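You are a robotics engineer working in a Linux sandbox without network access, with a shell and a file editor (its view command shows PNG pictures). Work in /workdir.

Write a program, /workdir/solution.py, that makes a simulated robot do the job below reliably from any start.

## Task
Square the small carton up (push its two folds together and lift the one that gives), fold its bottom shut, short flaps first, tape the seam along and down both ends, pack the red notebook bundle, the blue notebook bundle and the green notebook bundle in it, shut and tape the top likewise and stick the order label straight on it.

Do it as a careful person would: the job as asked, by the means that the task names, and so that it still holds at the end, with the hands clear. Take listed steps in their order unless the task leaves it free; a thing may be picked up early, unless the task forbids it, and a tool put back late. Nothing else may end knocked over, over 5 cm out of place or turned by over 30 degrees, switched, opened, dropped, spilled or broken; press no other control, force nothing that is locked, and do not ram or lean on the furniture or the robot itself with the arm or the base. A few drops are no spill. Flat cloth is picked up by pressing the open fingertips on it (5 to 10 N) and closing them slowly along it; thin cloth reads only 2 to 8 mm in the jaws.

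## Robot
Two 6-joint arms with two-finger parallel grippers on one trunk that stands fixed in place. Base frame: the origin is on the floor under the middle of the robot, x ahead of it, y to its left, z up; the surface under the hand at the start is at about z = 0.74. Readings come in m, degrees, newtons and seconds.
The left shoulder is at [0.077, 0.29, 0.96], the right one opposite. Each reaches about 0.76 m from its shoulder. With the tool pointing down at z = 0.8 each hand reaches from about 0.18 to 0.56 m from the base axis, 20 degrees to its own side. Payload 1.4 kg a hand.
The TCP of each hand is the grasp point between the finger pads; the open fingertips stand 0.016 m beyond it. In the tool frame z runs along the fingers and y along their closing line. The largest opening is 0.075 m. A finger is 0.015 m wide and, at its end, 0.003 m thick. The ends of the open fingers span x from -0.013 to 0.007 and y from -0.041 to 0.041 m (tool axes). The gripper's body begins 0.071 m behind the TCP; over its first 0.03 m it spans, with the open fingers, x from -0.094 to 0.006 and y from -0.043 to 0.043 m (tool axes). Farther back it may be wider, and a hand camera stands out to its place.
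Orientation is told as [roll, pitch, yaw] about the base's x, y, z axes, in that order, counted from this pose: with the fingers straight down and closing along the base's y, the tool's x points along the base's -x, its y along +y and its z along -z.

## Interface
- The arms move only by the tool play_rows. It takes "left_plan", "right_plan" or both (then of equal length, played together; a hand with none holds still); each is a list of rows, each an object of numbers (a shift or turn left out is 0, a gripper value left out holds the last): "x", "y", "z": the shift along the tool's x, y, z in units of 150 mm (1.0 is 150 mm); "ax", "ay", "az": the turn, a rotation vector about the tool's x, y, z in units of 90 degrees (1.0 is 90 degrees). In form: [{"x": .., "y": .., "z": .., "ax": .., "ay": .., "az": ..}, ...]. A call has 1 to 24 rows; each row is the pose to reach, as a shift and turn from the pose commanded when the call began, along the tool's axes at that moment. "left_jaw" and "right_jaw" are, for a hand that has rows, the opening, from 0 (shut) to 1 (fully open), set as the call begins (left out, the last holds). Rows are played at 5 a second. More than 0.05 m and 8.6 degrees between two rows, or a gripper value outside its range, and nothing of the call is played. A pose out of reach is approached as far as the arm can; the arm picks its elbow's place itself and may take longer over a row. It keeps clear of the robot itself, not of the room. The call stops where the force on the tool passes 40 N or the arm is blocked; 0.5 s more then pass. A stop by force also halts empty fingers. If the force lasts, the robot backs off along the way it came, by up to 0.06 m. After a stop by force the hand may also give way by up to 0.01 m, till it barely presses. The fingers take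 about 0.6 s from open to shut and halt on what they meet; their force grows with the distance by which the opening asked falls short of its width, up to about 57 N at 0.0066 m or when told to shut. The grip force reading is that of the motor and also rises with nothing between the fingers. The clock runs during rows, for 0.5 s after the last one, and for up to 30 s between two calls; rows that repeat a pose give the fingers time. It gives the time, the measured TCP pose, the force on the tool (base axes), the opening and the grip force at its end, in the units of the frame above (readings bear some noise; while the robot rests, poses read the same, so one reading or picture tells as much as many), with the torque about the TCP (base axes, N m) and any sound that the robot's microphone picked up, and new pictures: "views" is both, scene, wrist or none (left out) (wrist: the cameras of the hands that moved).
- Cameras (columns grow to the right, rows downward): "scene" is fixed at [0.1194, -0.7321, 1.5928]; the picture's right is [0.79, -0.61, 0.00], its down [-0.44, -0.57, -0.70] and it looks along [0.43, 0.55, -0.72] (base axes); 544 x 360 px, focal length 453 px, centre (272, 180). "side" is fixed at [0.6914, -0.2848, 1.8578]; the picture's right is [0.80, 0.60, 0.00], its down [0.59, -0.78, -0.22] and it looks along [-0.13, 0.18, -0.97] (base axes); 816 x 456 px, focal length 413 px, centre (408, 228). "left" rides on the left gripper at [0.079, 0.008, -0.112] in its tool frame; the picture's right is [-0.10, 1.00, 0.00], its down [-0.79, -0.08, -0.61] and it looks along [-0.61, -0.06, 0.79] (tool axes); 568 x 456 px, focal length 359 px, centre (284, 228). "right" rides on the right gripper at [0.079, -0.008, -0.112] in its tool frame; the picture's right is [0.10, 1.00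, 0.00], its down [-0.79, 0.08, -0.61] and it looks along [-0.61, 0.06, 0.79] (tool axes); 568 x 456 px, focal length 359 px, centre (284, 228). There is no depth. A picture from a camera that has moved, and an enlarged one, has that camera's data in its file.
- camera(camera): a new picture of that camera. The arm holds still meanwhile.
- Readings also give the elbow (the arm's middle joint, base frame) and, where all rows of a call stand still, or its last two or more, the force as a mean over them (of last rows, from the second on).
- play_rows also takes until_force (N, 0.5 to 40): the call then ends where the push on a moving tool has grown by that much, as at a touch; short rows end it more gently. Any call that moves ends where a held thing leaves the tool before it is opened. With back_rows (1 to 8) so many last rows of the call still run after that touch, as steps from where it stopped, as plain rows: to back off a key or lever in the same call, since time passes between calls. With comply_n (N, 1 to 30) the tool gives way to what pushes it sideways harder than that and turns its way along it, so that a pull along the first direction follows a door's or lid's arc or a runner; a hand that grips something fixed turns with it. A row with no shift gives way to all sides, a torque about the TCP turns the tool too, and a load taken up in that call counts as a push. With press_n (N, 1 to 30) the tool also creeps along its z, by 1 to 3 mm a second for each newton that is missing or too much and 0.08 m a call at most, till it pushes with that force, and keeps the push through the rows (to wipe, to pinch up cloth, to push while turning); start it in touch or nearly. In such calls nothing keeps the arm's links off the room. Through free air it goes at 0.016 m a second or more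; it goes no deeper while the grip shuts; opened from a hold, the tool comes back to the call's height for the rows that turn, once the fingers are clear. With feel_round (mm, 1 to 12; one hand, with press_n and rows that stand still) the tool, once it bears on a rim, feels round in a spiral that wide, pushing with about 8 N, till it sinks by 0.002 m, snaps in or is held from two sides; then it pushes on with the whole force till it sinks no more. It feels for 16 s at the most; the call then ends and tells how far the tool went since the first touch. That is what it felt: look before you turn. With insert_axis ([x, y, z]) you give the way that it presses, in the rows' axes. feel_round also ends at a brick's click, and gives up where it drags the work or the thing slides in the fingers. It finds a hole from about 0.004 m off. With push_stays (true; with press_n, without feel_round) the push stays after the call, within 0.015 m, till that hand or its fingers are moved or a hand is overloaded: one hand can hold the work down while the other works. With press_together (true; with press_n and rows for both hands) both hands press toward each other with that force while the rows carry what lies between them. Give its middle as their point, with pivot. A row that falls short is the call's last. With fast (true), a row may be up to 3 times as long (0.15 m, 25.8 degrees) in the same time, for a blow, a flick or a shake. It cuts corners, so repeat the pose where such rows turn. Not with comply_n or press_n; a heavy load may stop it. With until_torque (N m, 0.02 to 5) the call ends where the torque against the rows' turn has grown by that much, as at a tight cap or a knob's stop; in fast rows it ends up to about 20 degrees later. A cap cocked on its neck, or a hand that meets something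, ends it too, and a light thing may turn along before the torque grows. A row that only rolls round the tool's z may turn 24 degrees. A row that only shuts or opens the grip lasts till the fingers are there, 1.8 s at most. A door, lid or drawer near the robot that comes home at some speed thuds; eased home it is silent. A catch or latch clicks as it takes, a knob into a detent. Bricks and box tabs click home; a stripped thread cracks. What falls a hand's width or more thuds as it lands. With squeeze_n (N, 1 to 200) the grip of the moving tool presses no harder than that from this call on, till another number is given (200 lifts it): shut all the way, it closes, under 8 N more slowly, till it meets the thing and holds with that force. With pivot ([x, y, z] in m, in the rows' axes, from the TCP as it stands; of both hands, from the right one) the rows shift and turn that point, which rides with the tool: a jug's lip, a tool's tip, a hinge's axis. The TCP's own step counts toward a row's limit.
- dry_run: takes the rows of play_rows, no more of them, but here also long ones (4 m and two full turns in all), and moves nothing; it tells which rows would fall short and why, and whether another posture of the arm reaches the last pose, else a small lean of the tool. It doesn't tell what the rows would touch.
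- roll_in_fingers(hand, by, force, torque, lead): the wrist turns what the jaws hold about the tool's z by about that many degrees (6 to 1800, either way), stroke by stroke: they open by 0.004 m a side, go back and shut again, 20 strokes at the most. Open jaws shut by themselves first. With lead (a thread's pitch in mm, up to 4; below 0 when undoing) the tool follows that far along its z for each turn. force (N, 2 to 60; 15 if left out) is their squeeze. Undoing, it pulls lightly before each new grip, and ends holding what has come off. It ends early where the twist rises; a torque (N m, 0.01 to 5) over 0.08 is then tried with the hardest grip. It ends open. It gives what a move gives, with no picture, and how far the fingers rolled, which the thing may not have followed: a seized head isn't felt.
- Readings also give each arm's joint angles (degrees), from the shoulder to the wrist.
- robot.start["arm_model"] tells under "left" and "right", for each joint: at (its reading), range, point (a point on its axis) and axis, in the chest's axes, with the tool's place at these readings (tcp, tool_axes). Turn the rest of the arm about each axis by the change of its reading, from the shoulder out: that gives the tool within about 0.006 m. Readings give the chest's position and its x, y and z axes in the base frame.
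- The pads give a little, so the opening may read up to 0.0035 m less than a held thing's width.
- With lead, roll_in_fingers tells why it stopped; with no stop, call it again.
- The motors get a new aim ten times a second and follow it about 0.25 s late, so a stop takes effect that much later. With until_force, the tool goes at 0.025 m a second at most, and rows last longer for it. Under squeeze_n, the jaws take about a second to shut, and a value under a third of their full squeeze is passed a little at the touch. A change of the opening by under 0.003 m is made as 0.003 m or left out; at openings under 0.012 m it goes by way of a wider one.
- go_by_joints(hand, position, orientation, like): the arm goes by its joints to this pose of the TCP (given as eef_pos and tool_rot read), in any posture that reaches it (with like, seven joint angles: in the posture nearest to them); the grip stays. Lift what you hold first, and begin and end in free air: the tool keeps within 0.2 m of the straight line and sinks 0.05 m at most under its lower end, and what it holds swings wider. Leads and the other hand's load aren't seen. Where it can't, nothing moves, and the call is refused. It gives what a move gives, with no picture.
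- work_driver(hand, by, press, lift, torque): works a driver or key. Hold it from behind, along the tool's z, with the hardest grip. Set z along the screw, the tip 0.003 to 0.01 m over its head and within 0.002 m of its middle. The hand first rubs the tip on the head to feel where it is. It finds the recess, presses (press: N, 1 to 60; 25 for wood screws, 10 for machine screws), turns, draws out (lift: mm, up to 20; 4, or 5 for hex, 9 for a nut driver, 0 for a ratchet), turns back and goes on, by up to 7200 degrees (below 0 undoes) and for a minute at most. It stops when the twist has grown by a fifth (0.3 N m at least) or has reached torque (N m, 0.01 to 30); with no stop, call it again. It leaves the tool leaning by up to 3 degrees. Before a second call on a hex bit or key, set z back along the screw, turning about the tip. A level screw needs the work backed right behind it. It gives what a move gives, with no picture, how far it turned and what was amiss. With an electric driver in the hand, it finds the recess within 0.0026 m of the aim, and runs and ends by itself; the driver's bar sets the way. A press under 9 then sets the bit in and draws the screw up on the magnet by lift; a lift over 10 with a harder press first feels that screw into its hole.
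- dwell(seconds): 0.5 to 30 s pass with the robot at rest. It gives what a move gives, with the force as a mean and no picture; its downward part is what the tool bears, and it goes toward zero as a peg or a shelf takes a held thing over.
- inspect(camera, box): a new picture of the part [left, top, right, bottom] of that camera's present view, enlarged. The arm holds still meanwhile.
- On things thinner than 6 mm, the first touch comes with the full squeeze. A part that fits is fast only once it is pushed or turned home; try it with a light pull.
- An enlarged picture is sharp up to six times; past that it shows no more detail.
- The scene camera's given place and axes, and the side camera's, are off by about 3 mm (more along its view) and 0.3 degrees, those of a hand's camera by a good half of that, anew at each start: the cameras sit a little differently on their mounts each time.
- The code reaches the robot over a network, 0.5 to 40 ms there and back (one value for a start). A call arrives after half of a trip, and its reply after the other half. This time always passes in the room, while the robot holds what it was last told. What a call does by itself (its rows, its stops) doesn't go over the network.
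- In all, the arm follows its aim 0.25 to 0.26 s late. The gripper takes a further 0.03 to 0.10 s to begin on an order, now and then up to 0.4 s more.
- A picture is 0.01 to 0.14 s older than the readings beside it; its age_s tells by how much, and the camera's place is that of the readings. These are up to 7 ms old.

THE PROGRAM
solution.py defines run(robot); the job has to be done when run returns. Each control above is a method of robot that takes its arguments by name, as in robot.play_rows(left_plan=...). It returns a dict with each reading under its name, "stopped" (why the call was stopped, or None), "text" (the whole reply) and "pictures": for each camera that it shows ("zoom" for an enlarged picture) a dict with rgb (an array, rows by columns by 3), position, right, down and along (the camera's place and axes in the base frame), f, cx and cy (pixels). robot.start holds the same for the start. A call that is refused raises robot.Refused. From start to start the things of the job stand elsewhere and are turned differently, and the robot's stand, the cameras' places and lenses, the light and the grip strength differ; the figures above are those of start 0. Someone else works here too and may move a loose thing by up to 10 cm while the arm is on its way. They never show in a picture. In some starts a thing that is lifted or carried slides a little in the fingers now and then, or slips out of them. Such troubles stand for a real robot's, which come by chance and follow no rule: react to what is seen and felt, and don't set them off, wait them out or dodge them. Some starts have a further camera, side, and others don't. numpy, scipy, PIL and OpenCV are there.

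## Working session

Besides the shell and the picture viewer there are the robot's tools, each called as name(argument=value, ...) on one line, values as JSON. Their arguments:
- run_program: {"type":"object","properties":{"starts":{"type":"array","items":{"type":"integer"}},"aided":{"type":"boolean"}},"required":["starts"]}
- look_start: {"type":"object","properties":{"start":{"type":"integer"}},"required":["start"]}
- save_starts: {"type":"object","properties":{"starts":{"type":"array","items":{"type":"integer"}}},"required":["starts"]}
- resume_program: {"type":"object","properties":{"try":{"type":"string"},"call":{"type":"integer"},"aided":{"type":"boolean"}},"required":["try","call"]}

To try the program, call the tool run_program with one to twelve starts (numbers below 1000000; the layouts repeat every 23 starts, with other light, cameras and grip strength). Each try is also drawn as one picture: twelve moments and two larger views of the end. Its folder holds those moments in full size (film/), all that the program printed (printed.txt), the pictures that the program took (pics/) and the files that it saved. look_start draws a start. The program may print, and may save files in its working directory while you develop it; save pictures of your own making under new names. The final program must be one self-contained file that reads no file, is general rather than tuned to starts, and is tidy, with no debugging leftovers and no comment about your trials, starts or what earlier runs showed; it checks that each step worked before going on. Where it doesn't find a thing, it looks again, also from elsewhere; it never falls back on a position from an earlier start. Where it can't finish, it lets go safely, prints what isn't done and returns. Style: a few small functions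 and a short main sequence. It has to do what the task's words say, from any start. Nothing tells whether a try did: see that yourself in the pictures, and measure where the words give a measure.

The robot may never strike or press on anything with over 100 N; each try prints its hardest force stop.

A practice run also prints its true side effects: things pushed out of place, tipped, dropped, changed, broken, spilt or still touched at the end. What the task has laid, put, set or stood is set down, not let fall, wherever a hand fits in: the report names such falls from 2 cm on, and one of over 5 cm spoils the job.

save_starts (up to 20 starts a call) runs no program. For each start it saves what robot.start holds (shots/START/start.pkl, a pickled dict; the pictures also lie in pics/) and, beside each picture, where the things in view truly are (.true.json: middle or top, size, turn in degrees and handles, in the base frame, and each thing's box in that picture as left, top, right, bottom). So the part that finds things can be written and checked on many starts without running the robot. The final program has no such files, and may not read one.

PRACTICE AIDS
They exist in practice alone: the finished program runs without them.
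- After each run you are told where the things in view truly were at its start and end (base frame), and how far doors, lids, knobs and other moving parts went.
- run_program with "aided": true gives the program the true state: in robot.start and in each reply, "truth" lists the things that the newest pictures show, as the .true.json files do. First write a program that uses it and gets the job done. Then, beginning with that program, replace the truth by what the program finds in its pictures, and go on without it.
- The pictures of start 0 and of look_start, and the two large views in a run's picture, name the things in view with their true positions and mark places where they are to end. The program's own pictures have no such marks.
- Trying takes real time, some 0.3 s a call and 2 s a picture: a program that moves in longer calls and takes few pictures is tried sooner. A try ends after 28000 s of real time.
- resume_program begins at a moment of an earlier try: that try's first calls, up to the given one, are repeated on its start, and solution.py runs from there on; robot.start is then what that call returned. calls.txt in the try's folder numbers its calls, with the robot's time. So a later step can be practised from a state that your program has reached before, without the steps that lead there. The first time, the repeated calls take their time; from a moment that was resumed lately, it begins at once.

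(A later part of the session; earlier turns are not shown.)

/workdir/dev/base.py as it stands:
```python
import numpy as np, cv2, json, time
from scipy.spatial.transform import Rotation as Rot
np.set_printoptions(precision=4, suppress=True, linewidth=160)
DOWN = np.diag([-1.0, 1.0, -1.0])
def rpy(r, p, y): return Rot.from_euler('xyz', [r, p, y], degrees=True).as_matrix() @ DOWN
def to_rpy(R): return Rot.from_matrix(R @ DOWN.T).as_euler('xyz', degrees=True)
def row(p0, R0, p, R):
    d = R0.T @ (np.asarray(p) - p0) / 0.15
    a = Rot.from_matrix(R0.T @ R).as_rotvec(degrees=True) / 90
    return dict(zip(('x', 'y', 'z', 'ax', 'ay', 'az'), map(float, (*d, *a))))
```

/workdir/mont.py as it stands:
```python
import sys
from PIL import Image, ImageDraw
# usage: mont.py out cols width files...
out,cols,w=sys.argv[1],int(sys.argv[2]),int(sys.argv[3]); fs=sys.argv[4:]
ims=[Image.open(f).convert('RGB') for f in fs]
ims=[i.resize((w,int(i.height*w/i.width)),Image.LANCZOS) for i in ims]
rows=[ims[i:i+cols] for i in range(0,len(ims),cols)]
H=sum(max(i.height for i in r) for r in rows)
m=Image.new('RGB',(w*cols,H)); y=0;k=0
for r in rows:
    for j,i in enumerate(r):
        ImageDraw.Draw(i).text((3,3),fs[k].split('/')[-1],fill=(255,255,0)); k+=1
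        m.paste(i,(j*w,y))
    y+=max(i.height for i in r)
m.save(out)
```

View /tmp/m.png

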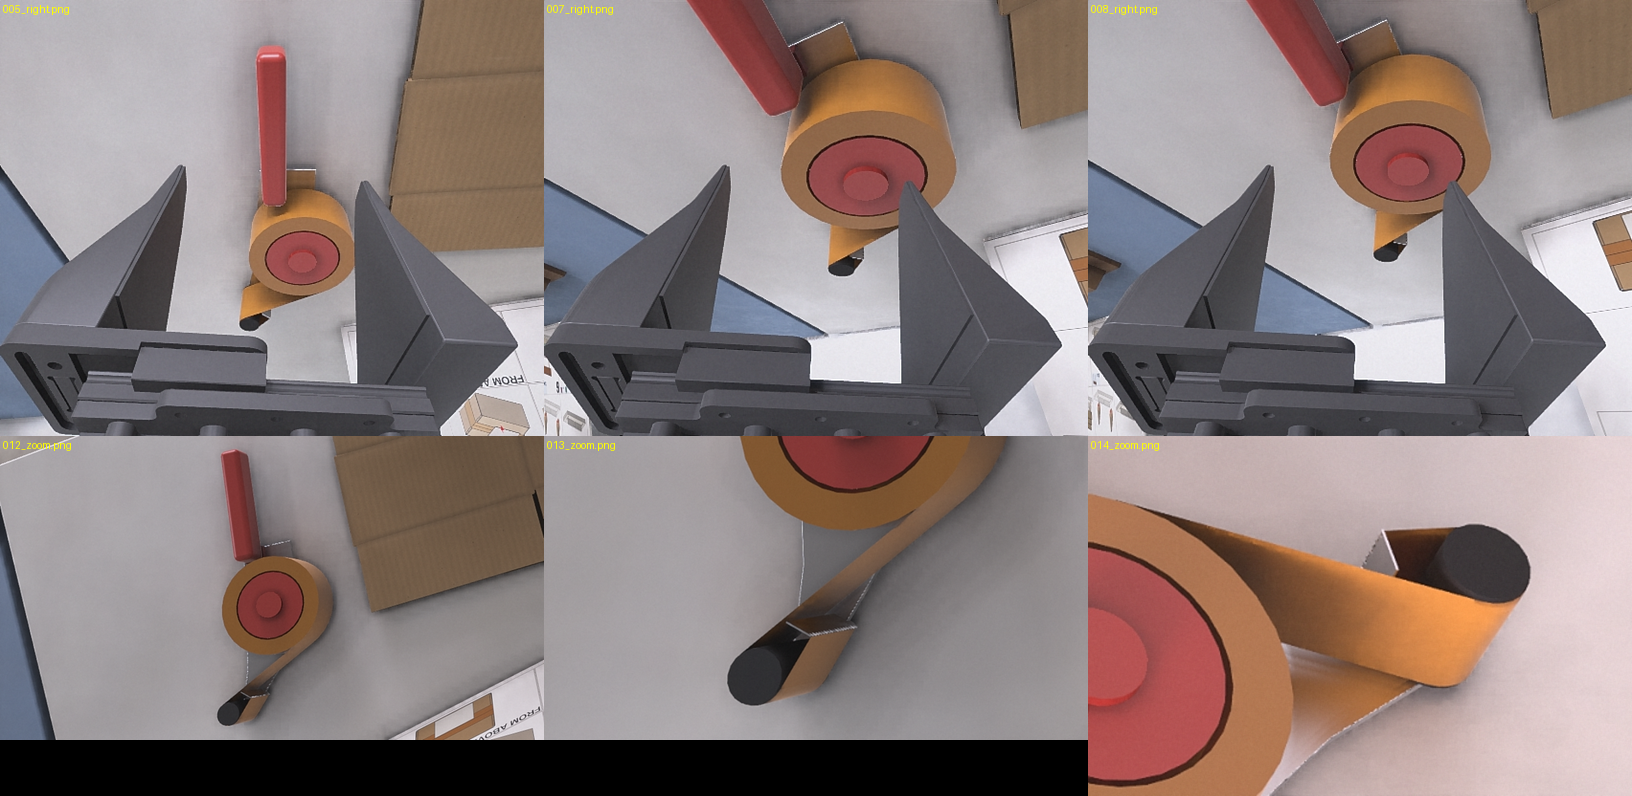

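View /workdir/runs/004_start9/film.png

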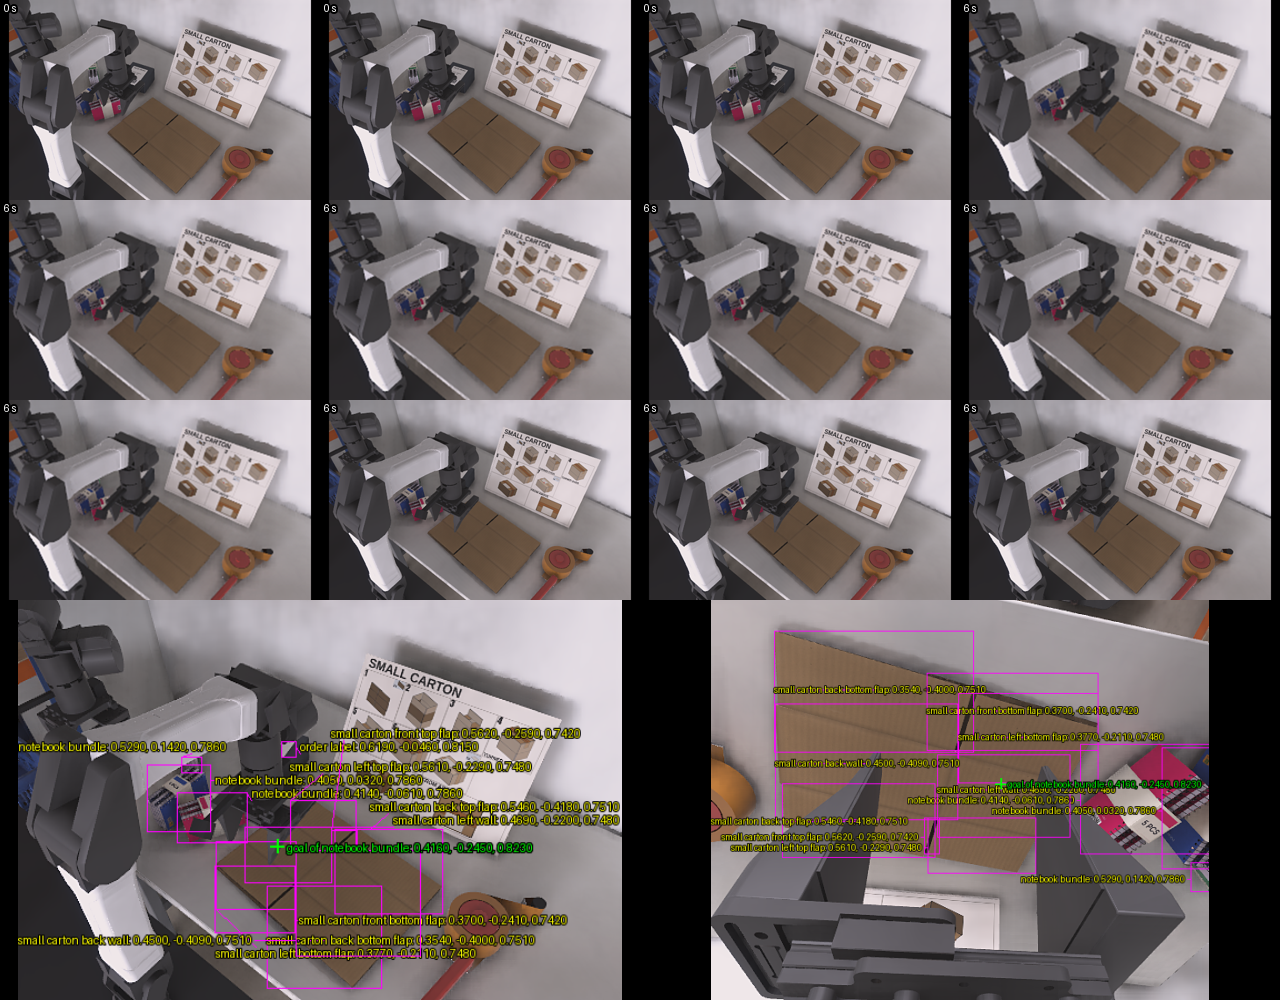

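```bash
cd /workdir; cat >> dev/base.py <<'E'
def unit(v): v = np.asarray(v, float); return v / np.linalg.norm(v)
def rot(axis, deg): return Rot.from_rotvec(unit(axis) * np.radians(deg)).as_matrix()
X, Y, Z = np.eye(3)
def frame(z, x):
    z = unit(z); x = unit(np.asarray(x, float) - z * np.dot(x, z)); return np.column_stack([x, np.cross(z, x), z])
def frame_y(z, y):
    z = unit(z); y = unit(np.asarray(y, float) - z * np.dot(y, z)); return np.column_stack([np.cross(y, z), y, z])
J = [0, 1, 3, 4, 5, 6]
def skew(a): return np.array([[0, -a[2], a[1]], [a[2], 0, -a[0]], [-a[1], a[0], 0]])
class Kin:
    def __init__(s, start, hand):
        m = start['arm_model'][hand]; c = np.array(start['chest position'])
        s.q0 = np.array(m['at'])[J]; s.lim = np.array(m['range'])[J]
        s.pt = np.array(m['point'])[J] + c; s.ax = np.array([unit(a) for a in np.array(m['axis'])[J]])
        s.p0 = np.array(start[hand + '_eef_pos']); s.R0 = rpy(*start[hand + '_tool_rot'])
        s.K = [skew(a) for a in s.ax]; s.K2 = [k @ k for k in s.K]
    def chain(s, q):
        R = np.eye(3); t = np.zeros(3); pts = []; axs = []
        for i, a in enumerate(np.radians(np.asarray(q) - s.q0)):
            pts.append(R @ s.pt[i] + t); axs.append(R @ s.ax[i])
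            Ri = np.eye(3) + np.sin(a) * s.K[i] + (1 - np.cos(a)) * s.K2[i]
            t = t + R @ (s.pt[i] - Ri @ s.pt[i]); R = R @ Ri
        return R @ s.p0 + t, R @ s.R0, np.array(pts), np.array(axs)
    def fk(s, q): return s.chain(q)[:2]
    def ik(s, p, R, q=None, n=40):
        q = np.array(s.q0 if q is None else q, float)
        for _ in range(n):
            pc, Rc, pts, axs = s.chain(q)
            e = np.r_[p - pc, 0.2 * Rot.from_matrix(R @ Rc.T).as_rotvec()]
            if np.linalg.norm(e) < 1e-4: break
            Jm = np.vstack([np.cross(axs, pc - pts).T, 0.2 * axs.T])
            dq = np.degrees(np.linalg.solve(Jm.T @ Jm + 1e-4 * np.eye(6), Jm.T @ e))
            q = np.clip(q + dq * min(1, 25 / np.abs(dq).max()), s.lim[:, 0], s.lim[:, 1])
        return q, np.linalg.norm(e)
def project(c, P):
    d = np.asarray(P) - c['position']; w = d @ c['along']
    return np.stack([c['cx'] + c['f'] * (d @ c['right']) / w, c['cy'] + c['f'] * (d @ c['down']) / w], -1)
def ray(c, uv):
    uv = np.asarray(uv, float)
    return np.asarray(c['along']) + (uv[..., :1] - c['cx']) / c['f'] * np.asarray(c['right']) + (uv[..., 1:] - c['cy']) / c['f'] * np.asarray(c['down'])
def on_plane(c, uv, z):
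    d = ray(c, uv); return np.asarray(c['position']) + d * ((z - c['position'][2]) / d[..., 2:])
def slerp(Ra, Rb, t): return Ra @ Rot.from_rotvec(Rot.from_matrix(Ra.T @ Rb).as_rotvec() * t).as_matrix()
def angle(Ra, Rb): return np.degrees(Rot.from_matrix(Ra.T @ Rb).magnitude())
HANDS = ('left', 'right')
class Bot:
    def __init__(s, robot):
        s.r = robot; s.last = robot.start
        s.cmd = {h: s.pose(h) for h in HANDS}
        s.cams = {}; s.log = []
    def pose(s, h): return np.array(s.last[h + '_eef_pos']), rpy(*s.last[h + '_tool_rot'])
    def q(s, h): return np.array(s.last[h + '_joint angles'])[J]
    def force(s, h): return np.array(s.last[h + '_force'])
    def took(s, r):
        s.last = r
        for k in r:
            if 'sound' in k or 'hear' in k: print('  SOUND', k, r[k])
        if r['stopped']: print('  STOPPED', r['stopped'])
    def jump(s, h, p, R, like=None):
        kw = {} if like is None else {'like': [float(v) for v in np.insert(like, 2, 0)]}
        s.took(s.r.go_by_joints(hand=h, position=[float(v) for v in p], orientation=[float(v) for v in to_rpy(R)], **kw))
        s.cmd[h] = s.pose(h) if s.last['stopped'] else (np.array(p, float), R)
    def move(s, left=None, right=None, step=0.03, turn=8.0, hold=0, **kw):
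        """left/right: pose or list of poses (equal length)"""
        ways = {h: (w if isinstance(w, list) else [w]) for h, w in zip(HANDS, (left, right)) if w is not None}
        rows = {h: [] for h in ways}; at = dict(s.cmd)
        for k in range(len(next(iter(ways.values())))):
            n = max(max(np.linalg.norm(w[k][0] - at[h][0]) / step, angle(w[k][1], at[h][1]) / turn) for h, w in ways.items())
            n = max(1, int(np.ceil(n - 1e-6)))
            for h, w in ways.items():
                rows[h] += [(at[h][0] + (w[k][0] - at[h][0]) * i / n, slerp(at[h][1], w[k][1], i / n)) for i in range(1, n + 1)]
                at[h] = rows[h][-1]
        for h in rows: rows[h] += [rows[h][-1]] * hold
        N = len(rows[h])
        for i in range(0, N, 24):
            s.took(s.r.play_rows(**{h + '_plan': [row(*s.cmd[h], *w) for w in rows[h][i:i + 24]] for h in rows}, **kw))
            for h in rows: s.cmd[h] = s.pose(h) if s.last['stopped'] else rows[h][i:i + 24][-1]
            if s.last['stopped']: return False
        return True
    def jaw(s, h, width, **kw):
        return s.move(**{h: s.cmd[h], h + '_jaw': float(np.clip(width / 0.075, 0, 1))}, **kw)
    def settle(s, n=2, **goal):
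        for _ in range(n):
            new = {}
            for h, (p, R) in goal.items():
                pm, Rm = s.pose(h)
                if np.linalg.norm(p - pm) > 0.0012 or angle(R, Rm) > 1: new[h] = (s.cmd[h][0] + (p - pm) * 0.8, slerp(np.eye(3), R @ Rm.T, .8) @ s.cmd[h][1])
            if not new: return
            s.move(**new)
    def zoom(s, cam, P, rad):
        if cam not in s.cams: s.cams[cam] = s.r.start.get('pictures', {}).get(cam) or s.r.camera(camera=cam)['pictures'][cam]
        c = s.cams[cam]; u, v = project(c, P); k = c['f'] * rad / ((np.asarray(P) - c['position']) @ c['along']); H, W = c['rgb'].shape[:2]
        r = s.r.inspect(camera=cam, box=[int(max(0, u - k)), int(max(0, v - k)), int(min(W, u + k)), int(min(H, v + k))])
        s.truth = r.get('truth'); return r['pictures']['zoom']
    def state(s, tag='', hands=HANDS):
        for h in hands:
            p, R = s.pose(h)
            print(tag, h[0], 'p', p.round(3), 'err', ((p - s.cmd[h][0]) * 1000).round(0), '%.1fd' % angle(R, s.cmd[h][1]), 'F', s.force(h).round(0), 'q', s.q(h).round(0), 'w', s.last[h + '_width'])
def thing(T, name): return next((t for t in T if t['name'] == name), None)
def hinges(T): return ' '.join(''.join(w[0] if w != 'back' else 'k' for w in t['name'].split()[2:]) + '=%d' % t['now'] for t in sorted(T, key=lambda t: t['name']) if 'now' in t)
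E
cat dev/base.py - > solution.py <<'E'
def run(robot):
    b=Bot(robot); print(robot.start['pictures']['scene']['position'],robot.start['pictures']['side']['position'])
    c=robot.start['pictures']['scene']
    P=np.array([0.45,-0.33,0.93]); v=unit(P-c['position'])
    k=Kin(robot.start,'right')
    # views along tool y, x
    best=[]
    for name,f in (('y',frame_y),('x',frame)):
      for sg in (1,-1):
        opts=[]
        for a in range(0,360,10):
            z=rot(v,a)@unit(np.cross(v,Z)); R=f(z,sg*v); q,e=k.ik(P,R)
            if e<1e-3: opts.append((-min((q-k.lim[:,0]).min(),(k.lim[:,1]-q).min()),a,R,q))
        if not opts: continue
        _,a,R,q=min(opts,key=lambda o:o[0]); print(name,sg,a,q)
        b.jump('right',P,R,q); b.settle(right=(P,R))
        for w in (0,0.075):
            b.jaw('right',w); b.zoom('scene',P-R[:,2]*0.08,0.12); print(b.last['right_eef_pos'],b.last['right_tool_rot'])
    b.jump('right',[0.36,-0.62,0.93],rpy(0,0,-20)); T=robot.camera(camera='right')['truth']
    print(thing(T,'red tape gun'),thing(T,'leaflet'))
E
```

```text
(no output)
```

run_program(starts=[2], aided=true)

```text
start 2: the program ran to its end; ended at 17 s after 22 calls; force stops 0; side effects: none; picture: runs/005_start2/film.png
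truly, at the start (base frame, m): small carton middle [0.435, -0.145, 0.742], turned -90.0 degrees; notebook bundle middle [0.307, 0.012, 0.786], turned 97.0 degrees; small carton inside top [0.385, -0.145, 0.823], turned -90.0 degrees; notebook bundle middle [0.405, 0.132, 0.786], turned -90.0 degrees; notebook bundle middle [0.492, 0.283, 0.786], turned 27.0 degrees; order label middle [0.59, 0.1, 0.815], turned -90.0 degrees; small carton left bottom flap middle [0.343, -0.115, 0.748], turned to 0.0 degrees (shut 90.0, open 0.0); small carton front bottom flap middle [0.339, -0.145, 0.742], turned to 0.0 degrees (shut 90.0, open 0.0); small carton left wall middle [0.435, -0.115, 0.748], turned to 2.0 degrees (shut 90.0, open 0.0); small carton back bottom flap middle [0.339, -0.305, 0.751], turned to 0.0 degrees (shut 90.0, open 0.0); small carton left top flap middle [0.527, -0.115, 0.748], turned to 0.0 degrees (shut 90.0, open 0.0); small carton right bottom flap middle [0.343, -0.335, 0.745], turned to -0.0 degrees (shut 90.0, open 0.0); small carton back wall middle [0.435, -0.305, 0.751], turned to 178.0 degrees (shut 90.0, open 0.0); small carton front top flap middle [0.531, -0.145, 0.742], turned to 0.0 degrees (shut 90.0, open 0.0); label feeder middle [0.616, 0.1, 0.777], turned -90.0 degrees; small carton right wall middle [0.435, -0.335, 0.745], turned to 2.0 degrees (shut 90.0, open 0.0)
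truly, at the end (base frame, m): small carton middle [0.435, -0.145, 0.742], turned -90.0 degrees; notebook bundle middle [0.307, 0.012, 0.786], turned 97.0 degrees; small carton inside top [0.385, -0.145, 0.823], turned -90.0 degrees; notebook bundle middle [0.405, 0.132, 0.786], turned -90.0 degrees; notebook bundle middle [0.492, 0.283, 0.786], turned 27.0 degrees; order label middle [0.59, 0.1, 0.815], turned -90.0 degrees; red tape gun middle [0.469, -0.566, 0.769], turned 10.0 degrees; small carton right wall middle [0.435, -0.335, 0.745], turned to 2.0 degrees (shut 90.0, open 0.0); small carton back bottom flap middle [0.339, -0.305, 0.751], turned to 0.0 degrees (shut 90.0, open 0.0); small carton left bottom flap middle [0.343, -0.115, 0.748], turned to 0.0 degrees (shut 90.0, open 0.0); small carton back wall middle [0.435, -0.305, 0.751], turned to 178.0 degrees (shut 90.0, open 0.0); small carton right top flap middle [0.527, -0.335, 0.745], turned to -0.0 degrees (shut 90.0, open 0.0); small carton left wall middle [0.435, -0.115, 0.748], turned to 2.0 degrees (shut 90.0, open 0.0); small carton front bottom flap middle [0.339, -0.145, 0.742], turned to 0.0 degrees (shut 90.0, open 0.0); label feeder middle [0.616, 0.1, 0.777], turned -90.0 degrees; small carton back top flap middle [0.531, -0.305, 0.751], turned to 0.0 degrees (shut 90.0, open 0.0)
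truly, parts that move: small carton left bottom flap turns from 90 (shut) to 0 (open) degrees: 0 at the start, 0 to 0 on the way, 0 at the end; small carton front bottom flap turns from 90 (shut) to 0 (open) degrees: 0 at the start, 0 to 0 on the way, 0 at the end; small carton left wall turns from 90 (shut) to 0 (open) degrees: 2 at the start, 2 to 2 on the way, 2 at the end; small carton back bottom flap turns from 90 (shut) to 0 (open) degrees: 0 at the start, 0 to 0 on the way, 0 at the end; small carton left top flap turns from 90 (shut) to 0 (open) degrees: 0 at the start, 0 to 0 on the way, 0 at the end; small carton right bottom flap turns from 90 (shut) to 0 (open) degrees: -0 at the start, -0 to -0 on the way, -0 at the end; small carton back wall turns from 90 (shut) to 0 (open) degrees: 178 at the start, 178 to 178 on the way, 178 at the end; small carton front top flap turns from 90 (shut) to 0 (open) degrees: 0 at the start, 0 to 0 on the way, 0 at the end
[ 0.1082 -1.0541  1.7085] [ 0.0853 -0.2672  1.8201]
y 1 20 [ 17.5791  10.9475 140.8451 -36.8161 144.5177 -25.2134]
[0.4494, -0.3305, 0.9296] [-70.7, -42.2, 37.1]
[0.4494, -0.3305, 0.9296] [-70.7, -42.2, 37.1]
x 1 30 [ 11.5564   0.3957 142.5197 -16.3318 142.9257  72.3262]
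[0.4489, -0.3303, 0.9294] [59.8, -44.1, -115.1]
[0.4491, -0.3299, 0.9294] [59.9, -43.9, -115.1]
x -1 50 [ 19.8684  27.1781 107.8183  37.197  146.3793 -65.8681]
[0.4506, -0.33, 0.9287] [-39.5, 44.7, 65.2]
[0.4508, -0.3303, 0.9295] [-39.3, 44.8, 65.3]
{'name': 'red tape gun', 'centre': [0.469, -0.566, 0.769], 'size': [0.307, 0.125, 0.058], 'yaw': 10.0, 'tilt': 0, 'foot_top_z': [0.74, 0.798], 'handles': [[0.38, -0.599, 0.769]]} None
```

```bash
cd /workdir; cat > last.sh <<'E'
#!/bin/bash
# montage of the last run's pictures: last.sh cols width [pattern]
d=$(ls -d runs/* | sort -V | tail -1); python3 mont.py /tmp/m.png ${1:-3} ${2:-544} $(ls $d/pics/*.png | sort -V | grep -v '/000_' | grep -E "${3:-.}")
E
chmod +x last.sh; ./last.sh 3 544
```

```text
(no output)
```

View /tmp/m.png

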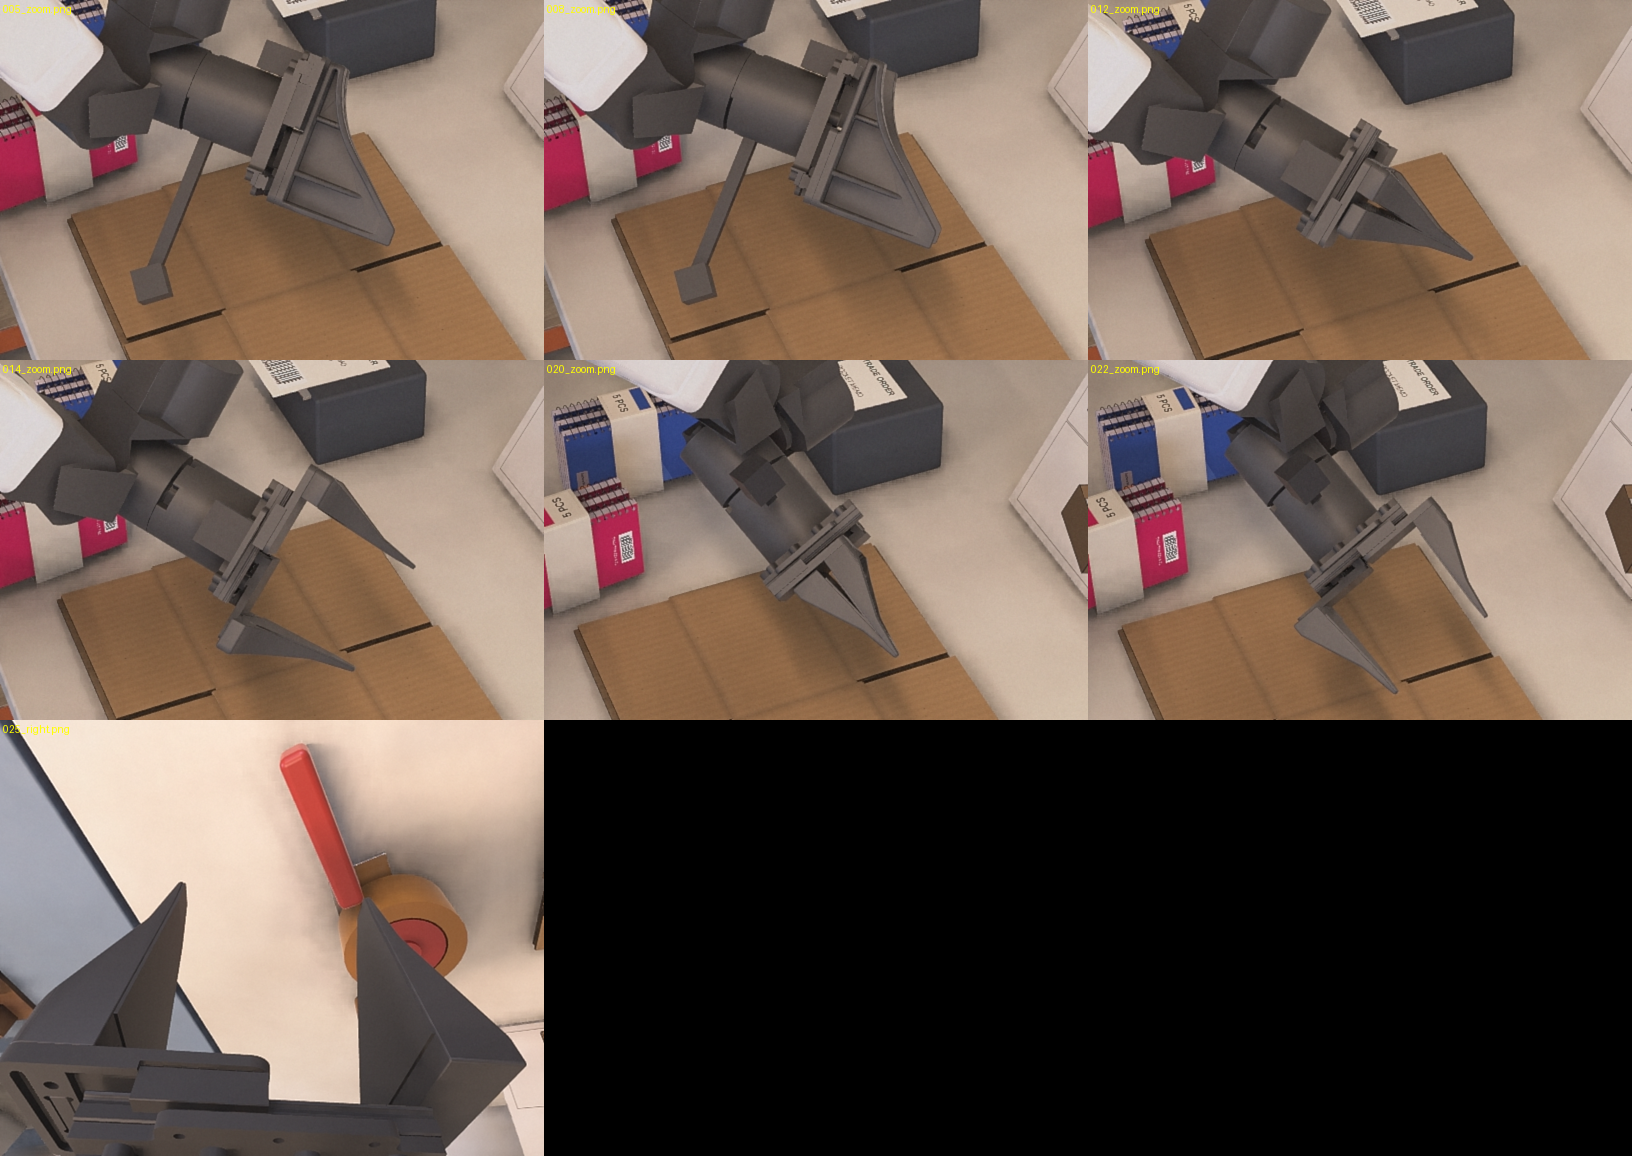

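```bash
cd /workdir; cat > dev/off.py <<'E'
import sys; sys.path.insert(0,'/workdir/dev')
from base import *
from PIL import Image
import glob, pickle, os
def load(f):
    c=json.load(open(f[:-4]+'.json')); c={k:(np.array(v) if isinstance(v,list) else v) for k,v in c.items()}
    c['rgb']=np.array(Image.open(f).convert('RGB')); return c
def rectify(c,o,ex,ey,xr,yr,res=0.0004,grid=0.02):
    xs=np.arange(*xr,res); ys=np.arange(*yr,res)
    P=np.asarray(o)+xs[None,:,None]*ex+ys[:,None,None]*ey
    uv=project(c,P).astype(np.float32); im=cv2.remap(c['rgb'],uv[...,0],uv[...,1],cv2.INTER_CUBIC)
    if grid:
        ov=im.copy()
        for g in np.arange(np.ceil(xr[0]/grid),xr[1]/grid):
            i=int(round((g*grid-xr[0])/res)); cv2.line(ov,(i,0),(i,len(ys)),(0,255,255) if g else (255,0,0),1); cv2.putText(im,'%d'%round(g*grid*1000),(i-8,12),0,0.35,(0,0,255)); cv2.putText(ov,'%d'%round(g*grid*1000),(i-8,12),0,0.35,(0,0,255))
        for g in np.arange(np.ceil(yr[0]/grid),yr[1]/grid):
            i=int(round((g*grid-yr[0])/res)); cv2.line(ov,(0,i),(len(xs),i),(0,255,255) if g else (255,0,0),1); cv2.putText(im,'%d'%round(g*grid*1000),(0,i),0,0.35,(0,0,255)); cv2.putText(ov,'%d'%round(g*grid*1000),(0,i),0,0.35,(0,0,255))
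        im=cv2.addWeighted(im,0.6,ov,0.4,0)
    return im
def show(ims,cols=3,out='/tmp/m.png'):
    h=max(i.shape[0] for i in ims); w=max(i.shape[1] for i in ims); cols=min(cols,len(ims))
    m=np.zeros((h*((len(ims)+cols-1)//cols),w*cols,3),np.uint8)
    for k,i in enumerate(ims): m[k//cols*h:k//cols*h+i.shape[0],k%cols*w:k%cols*w+i.shape[1]]=i if i.ndim==3 else i[...,None]
    Image.fromarray(m).save(out)
def start(i): return pickle.load(open(f'/workdir/shots/{i}/start.pkl','rb'))
E
cat > /tmp/a.py <<'E'
import sys; sys.path.insert(0,'/workdir/dev')
from off import *
d='runs/005_start2/pics/'
ims=[]
for f,p,r,ax in (('006',[0.4494, -0.3305, 0.9296],[-70.7, -42.2, 37.1],0),('022',[0.4508, -0.3303, 0.9295],[-39.3, 44.8, 65.3],1),('020',[0.4508, -0.3303, 0.9295],[-39.3, 44.8, 65.3],1)):
    R=rpy(*r); im=rectify(load(d+f+'_zoom.png'),p,R[:,ax],R[:,2],(-.12,.12),(-.2,.04),0.00045); ims.append((255*(im/255)**0.6).astype(np.uint8))
c=load('runs/004_start9/pics/012_zoom.png')
print(on_plane(c,[268,170],0.795),on_plane(c,[228,278],0.795))
ims.append(rectify(c,[0.47,-0.66,0.795],Y,X,(-.15,.15),(-.2,.2),0.0006))
ims.append(rectify(c,[0.47,-0.66,0.742],Y,X,(-.15,.15),(-.2,.2),0.0006))
ims.append(rectify(load('runs/004_start9/pics/005_right.png'),[0.47,-0.66,0.795],Y,X,(-.15,.15),(-.2,.2),0.0006))
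show(ims)
E
python3 /tmp/a.py
```

```text
Traceback (most recent call last):
  File "/tmp/a.py", line 6, in <module>
    R=rpy(*r); im=rectify(load(d+f+'_zoom.png'),p,R[:,ax],R[:,2],(-.12,.12),(-.2,.04),0.00045); ims.append((255*(im/255)**0.6).astype(np.uint8))
                          ~~~~^^^^^^^^^^^^^^^^^
  File "/workdir/dev/off.py", line 6, in load
    c=json.load(open(f[:-4]+'.json')); c={k:(np.array(v) if isinstance(v,list) else v) for k,v in c.items()}
                ~~~~^^^^^^^^^^^^^^^^
FileNotFoundError: [Errno 2] No such file or directory: 'runs/005_start2/pics/006_zoom.json'
```

View /tmp/m.png

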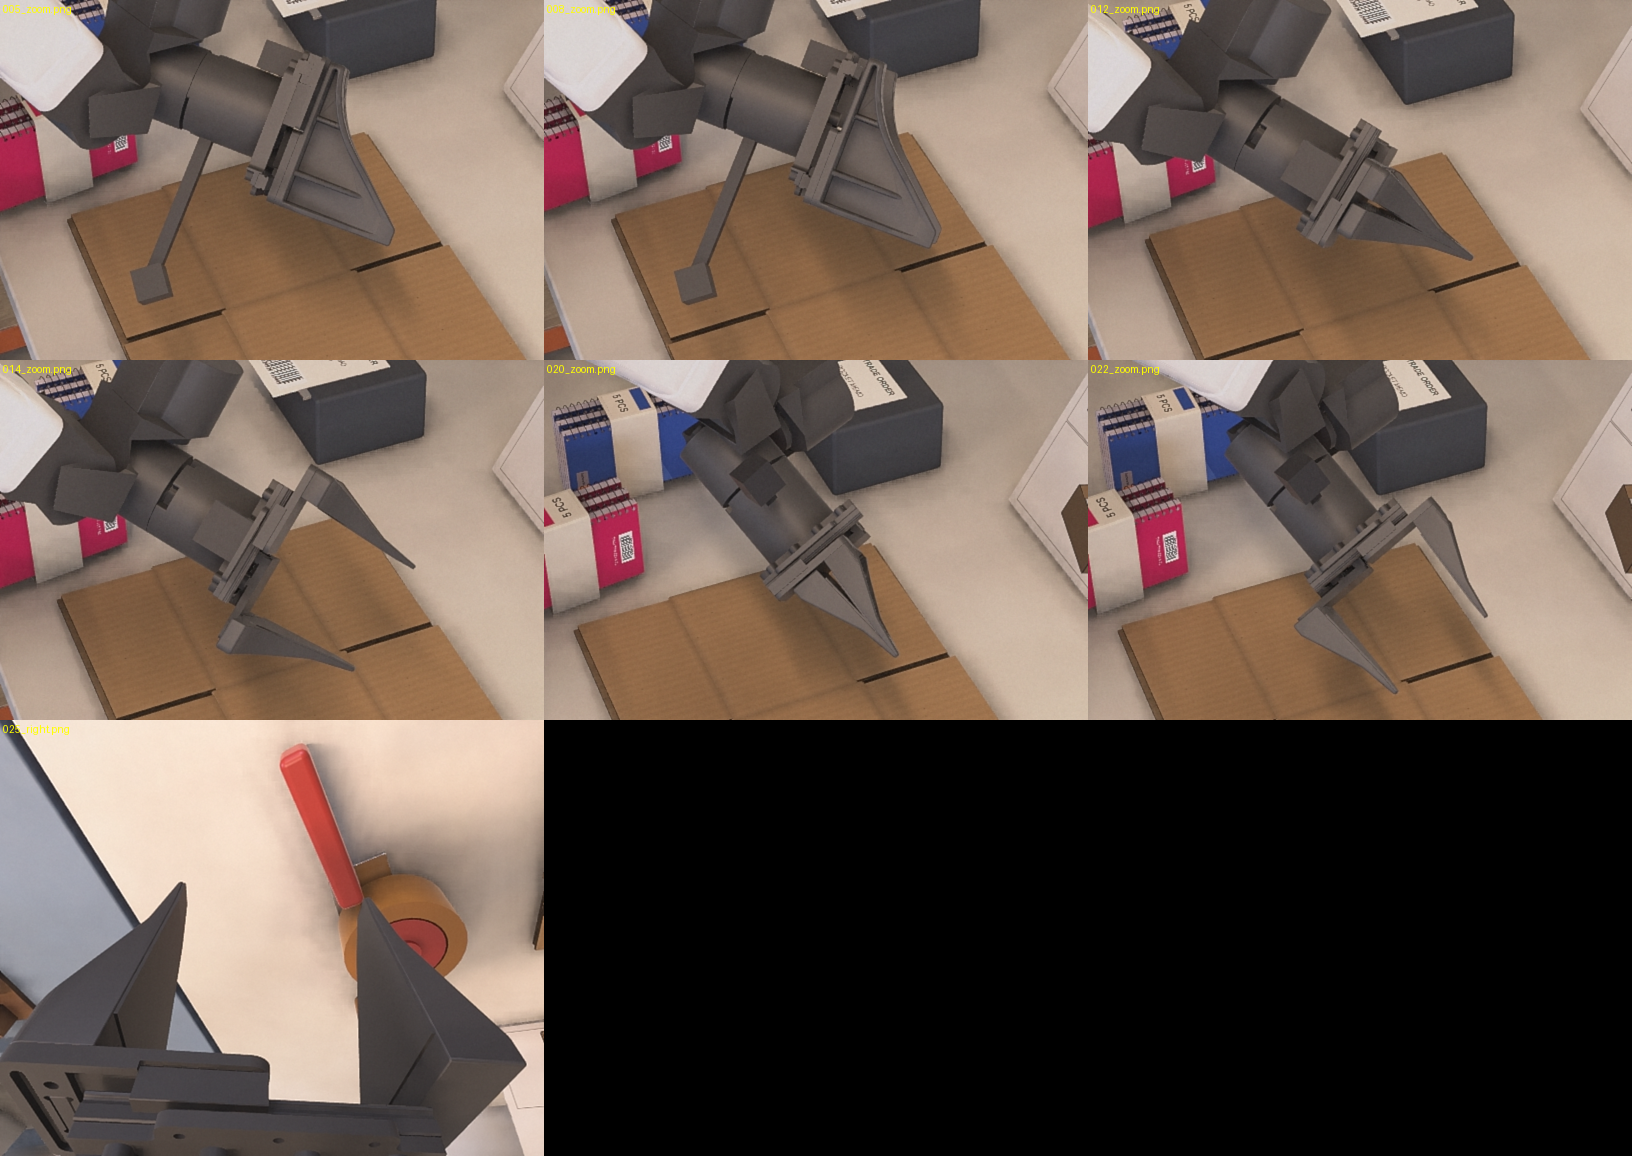

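```bash
cd /workdir; ls runs/005_start2/pics/*zoom.png | tr '\n' ' '; F=($(ls runs/005_start2/pics/ | grep zoom.png | cut -c1-3)); sed -i "s/'006'/'${F[0]}'/; s/'022'/'${F[5]}'/; s/'020'/'${F[4]}'/" /tmp/a.py; rm /tmp/m.png; python3 /tmp/a.py
```

```text
runs/005_start2/pics/005_zoom.png runs/005_start2/pics/008_zoom.png runs/005_start2/pics/012_zoom.png runs/005_start2/pics/014_zoom.png runs/005_start2/pics/020_zoom.png runs/005_start2/pics/022_zoom.png [ 0.4361 -0.6956  0.795 ] [ 0.5018 -0.7439  0.795 ]
```

View /tmp/m.png

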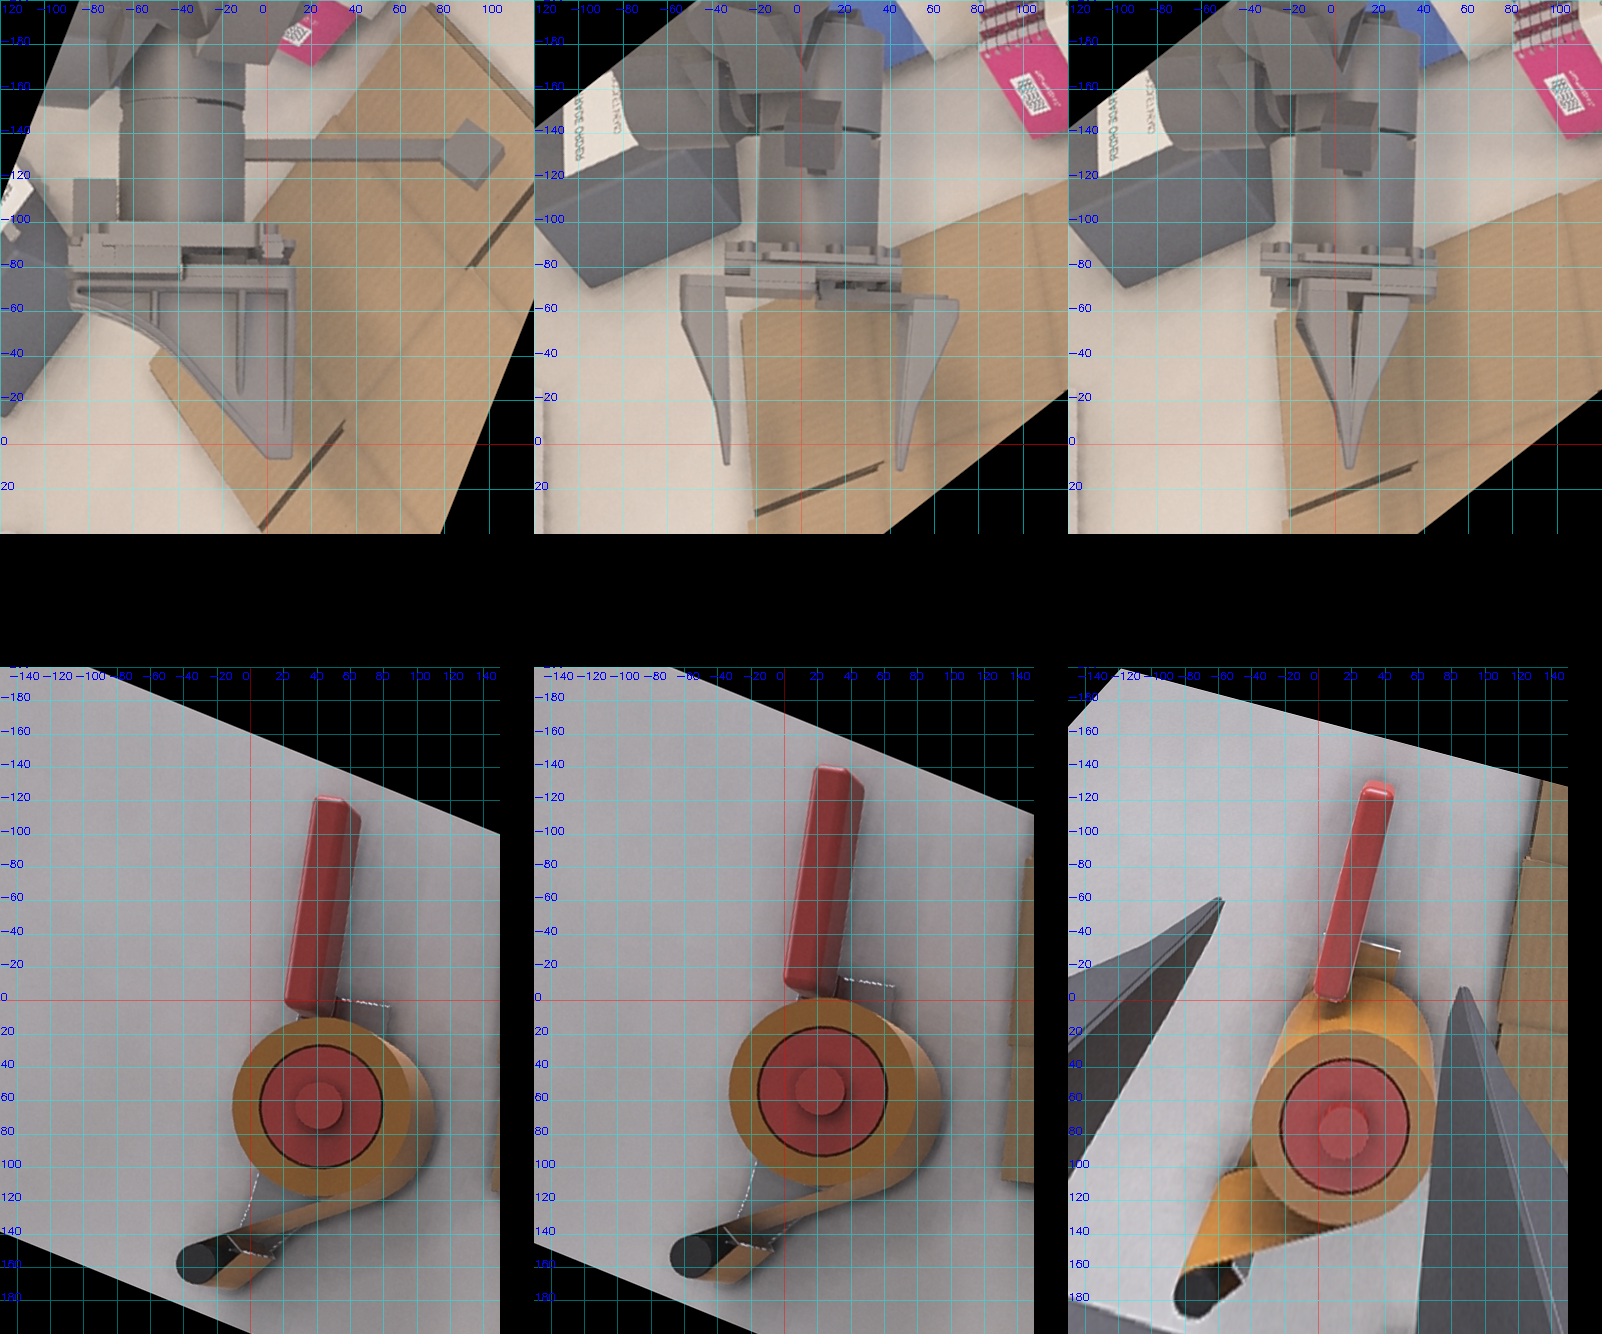

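```bash
cd /workdir; cat >> dev/base.py <<'E'
def at(P, R, tool=(0, 0, 0.014)): return (np.asarray(P, float) - R @ np.asarray(tool, float), R)
def up(pose, d): return (pose[0] + (np.asarray(d) if np.ndim(d) else d * Z), pose[1])
def look(b, tag='', P=(0.43, -0.2, 0.82), rad=0.22, cam='scene'):
    c = b.zoom(cam, P, rad)
    if b.truth:
        t = thing(b.truth, 'small carton'); print(tag, 't=%.0f' % b.last['time'], hinges(b.truth), t and (t['centre'], t['yaw'], t['tilt']))
    return c
E
cat dev/base.py - > solution.py <<'E'
def run(robot):
    b=Bot(robot)
    RL=rpy(-35,0,0); RR=rpy(45,0,0)
    L=at([0.435,-0.022,0.745],RL); R=at([0.435,-0.435,0.742],RR)
    b.move(left=up(L,0.12),right=up(R,0.12),left_jaw=0,right_jaw=0)
    b.move(left=up(L,0.02),right=up(R,0.02)); b.state('above')
    for dz in (0.01,0.005,0,-0.005,-0.01):
        b.move(left=up(L,dz),right=up(R,dz),hold=2); b.state('dz%g'%dz)
    b.move(left=L,right=R)
    look(b,'down')
    b.move(right=at([0.435,-0.40,0.742],RR),step=0.005); b.state('push'); look(b,'push')
    hy=-0.255+0.007
    def arc(a,r): return at([0.435,hy-r*np.cos(np.radians(a)),0.742+r*np.sin(np.radians(a))],RR)
    b.move(right=[arc(a,r) for a,r in ((5,0.15),(10,0.146),(15,0.14),(20,0.135))],step=0.006); b.state('20'); look(b,'20')
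    b.move(right=[arc(a,0.135) for a in range(25,61,5)]); b.state('60'); look(b,'60')
    b.move(right=[arc(a,0.135) for a in range(65,96,5)]); b.state('95'); look(b,'95')
    b.move(right=[arc(a,0.135) for a in range(90,29,-5)]); b.state('30'); look(b,'30')
E
```

```text
(no output)
```

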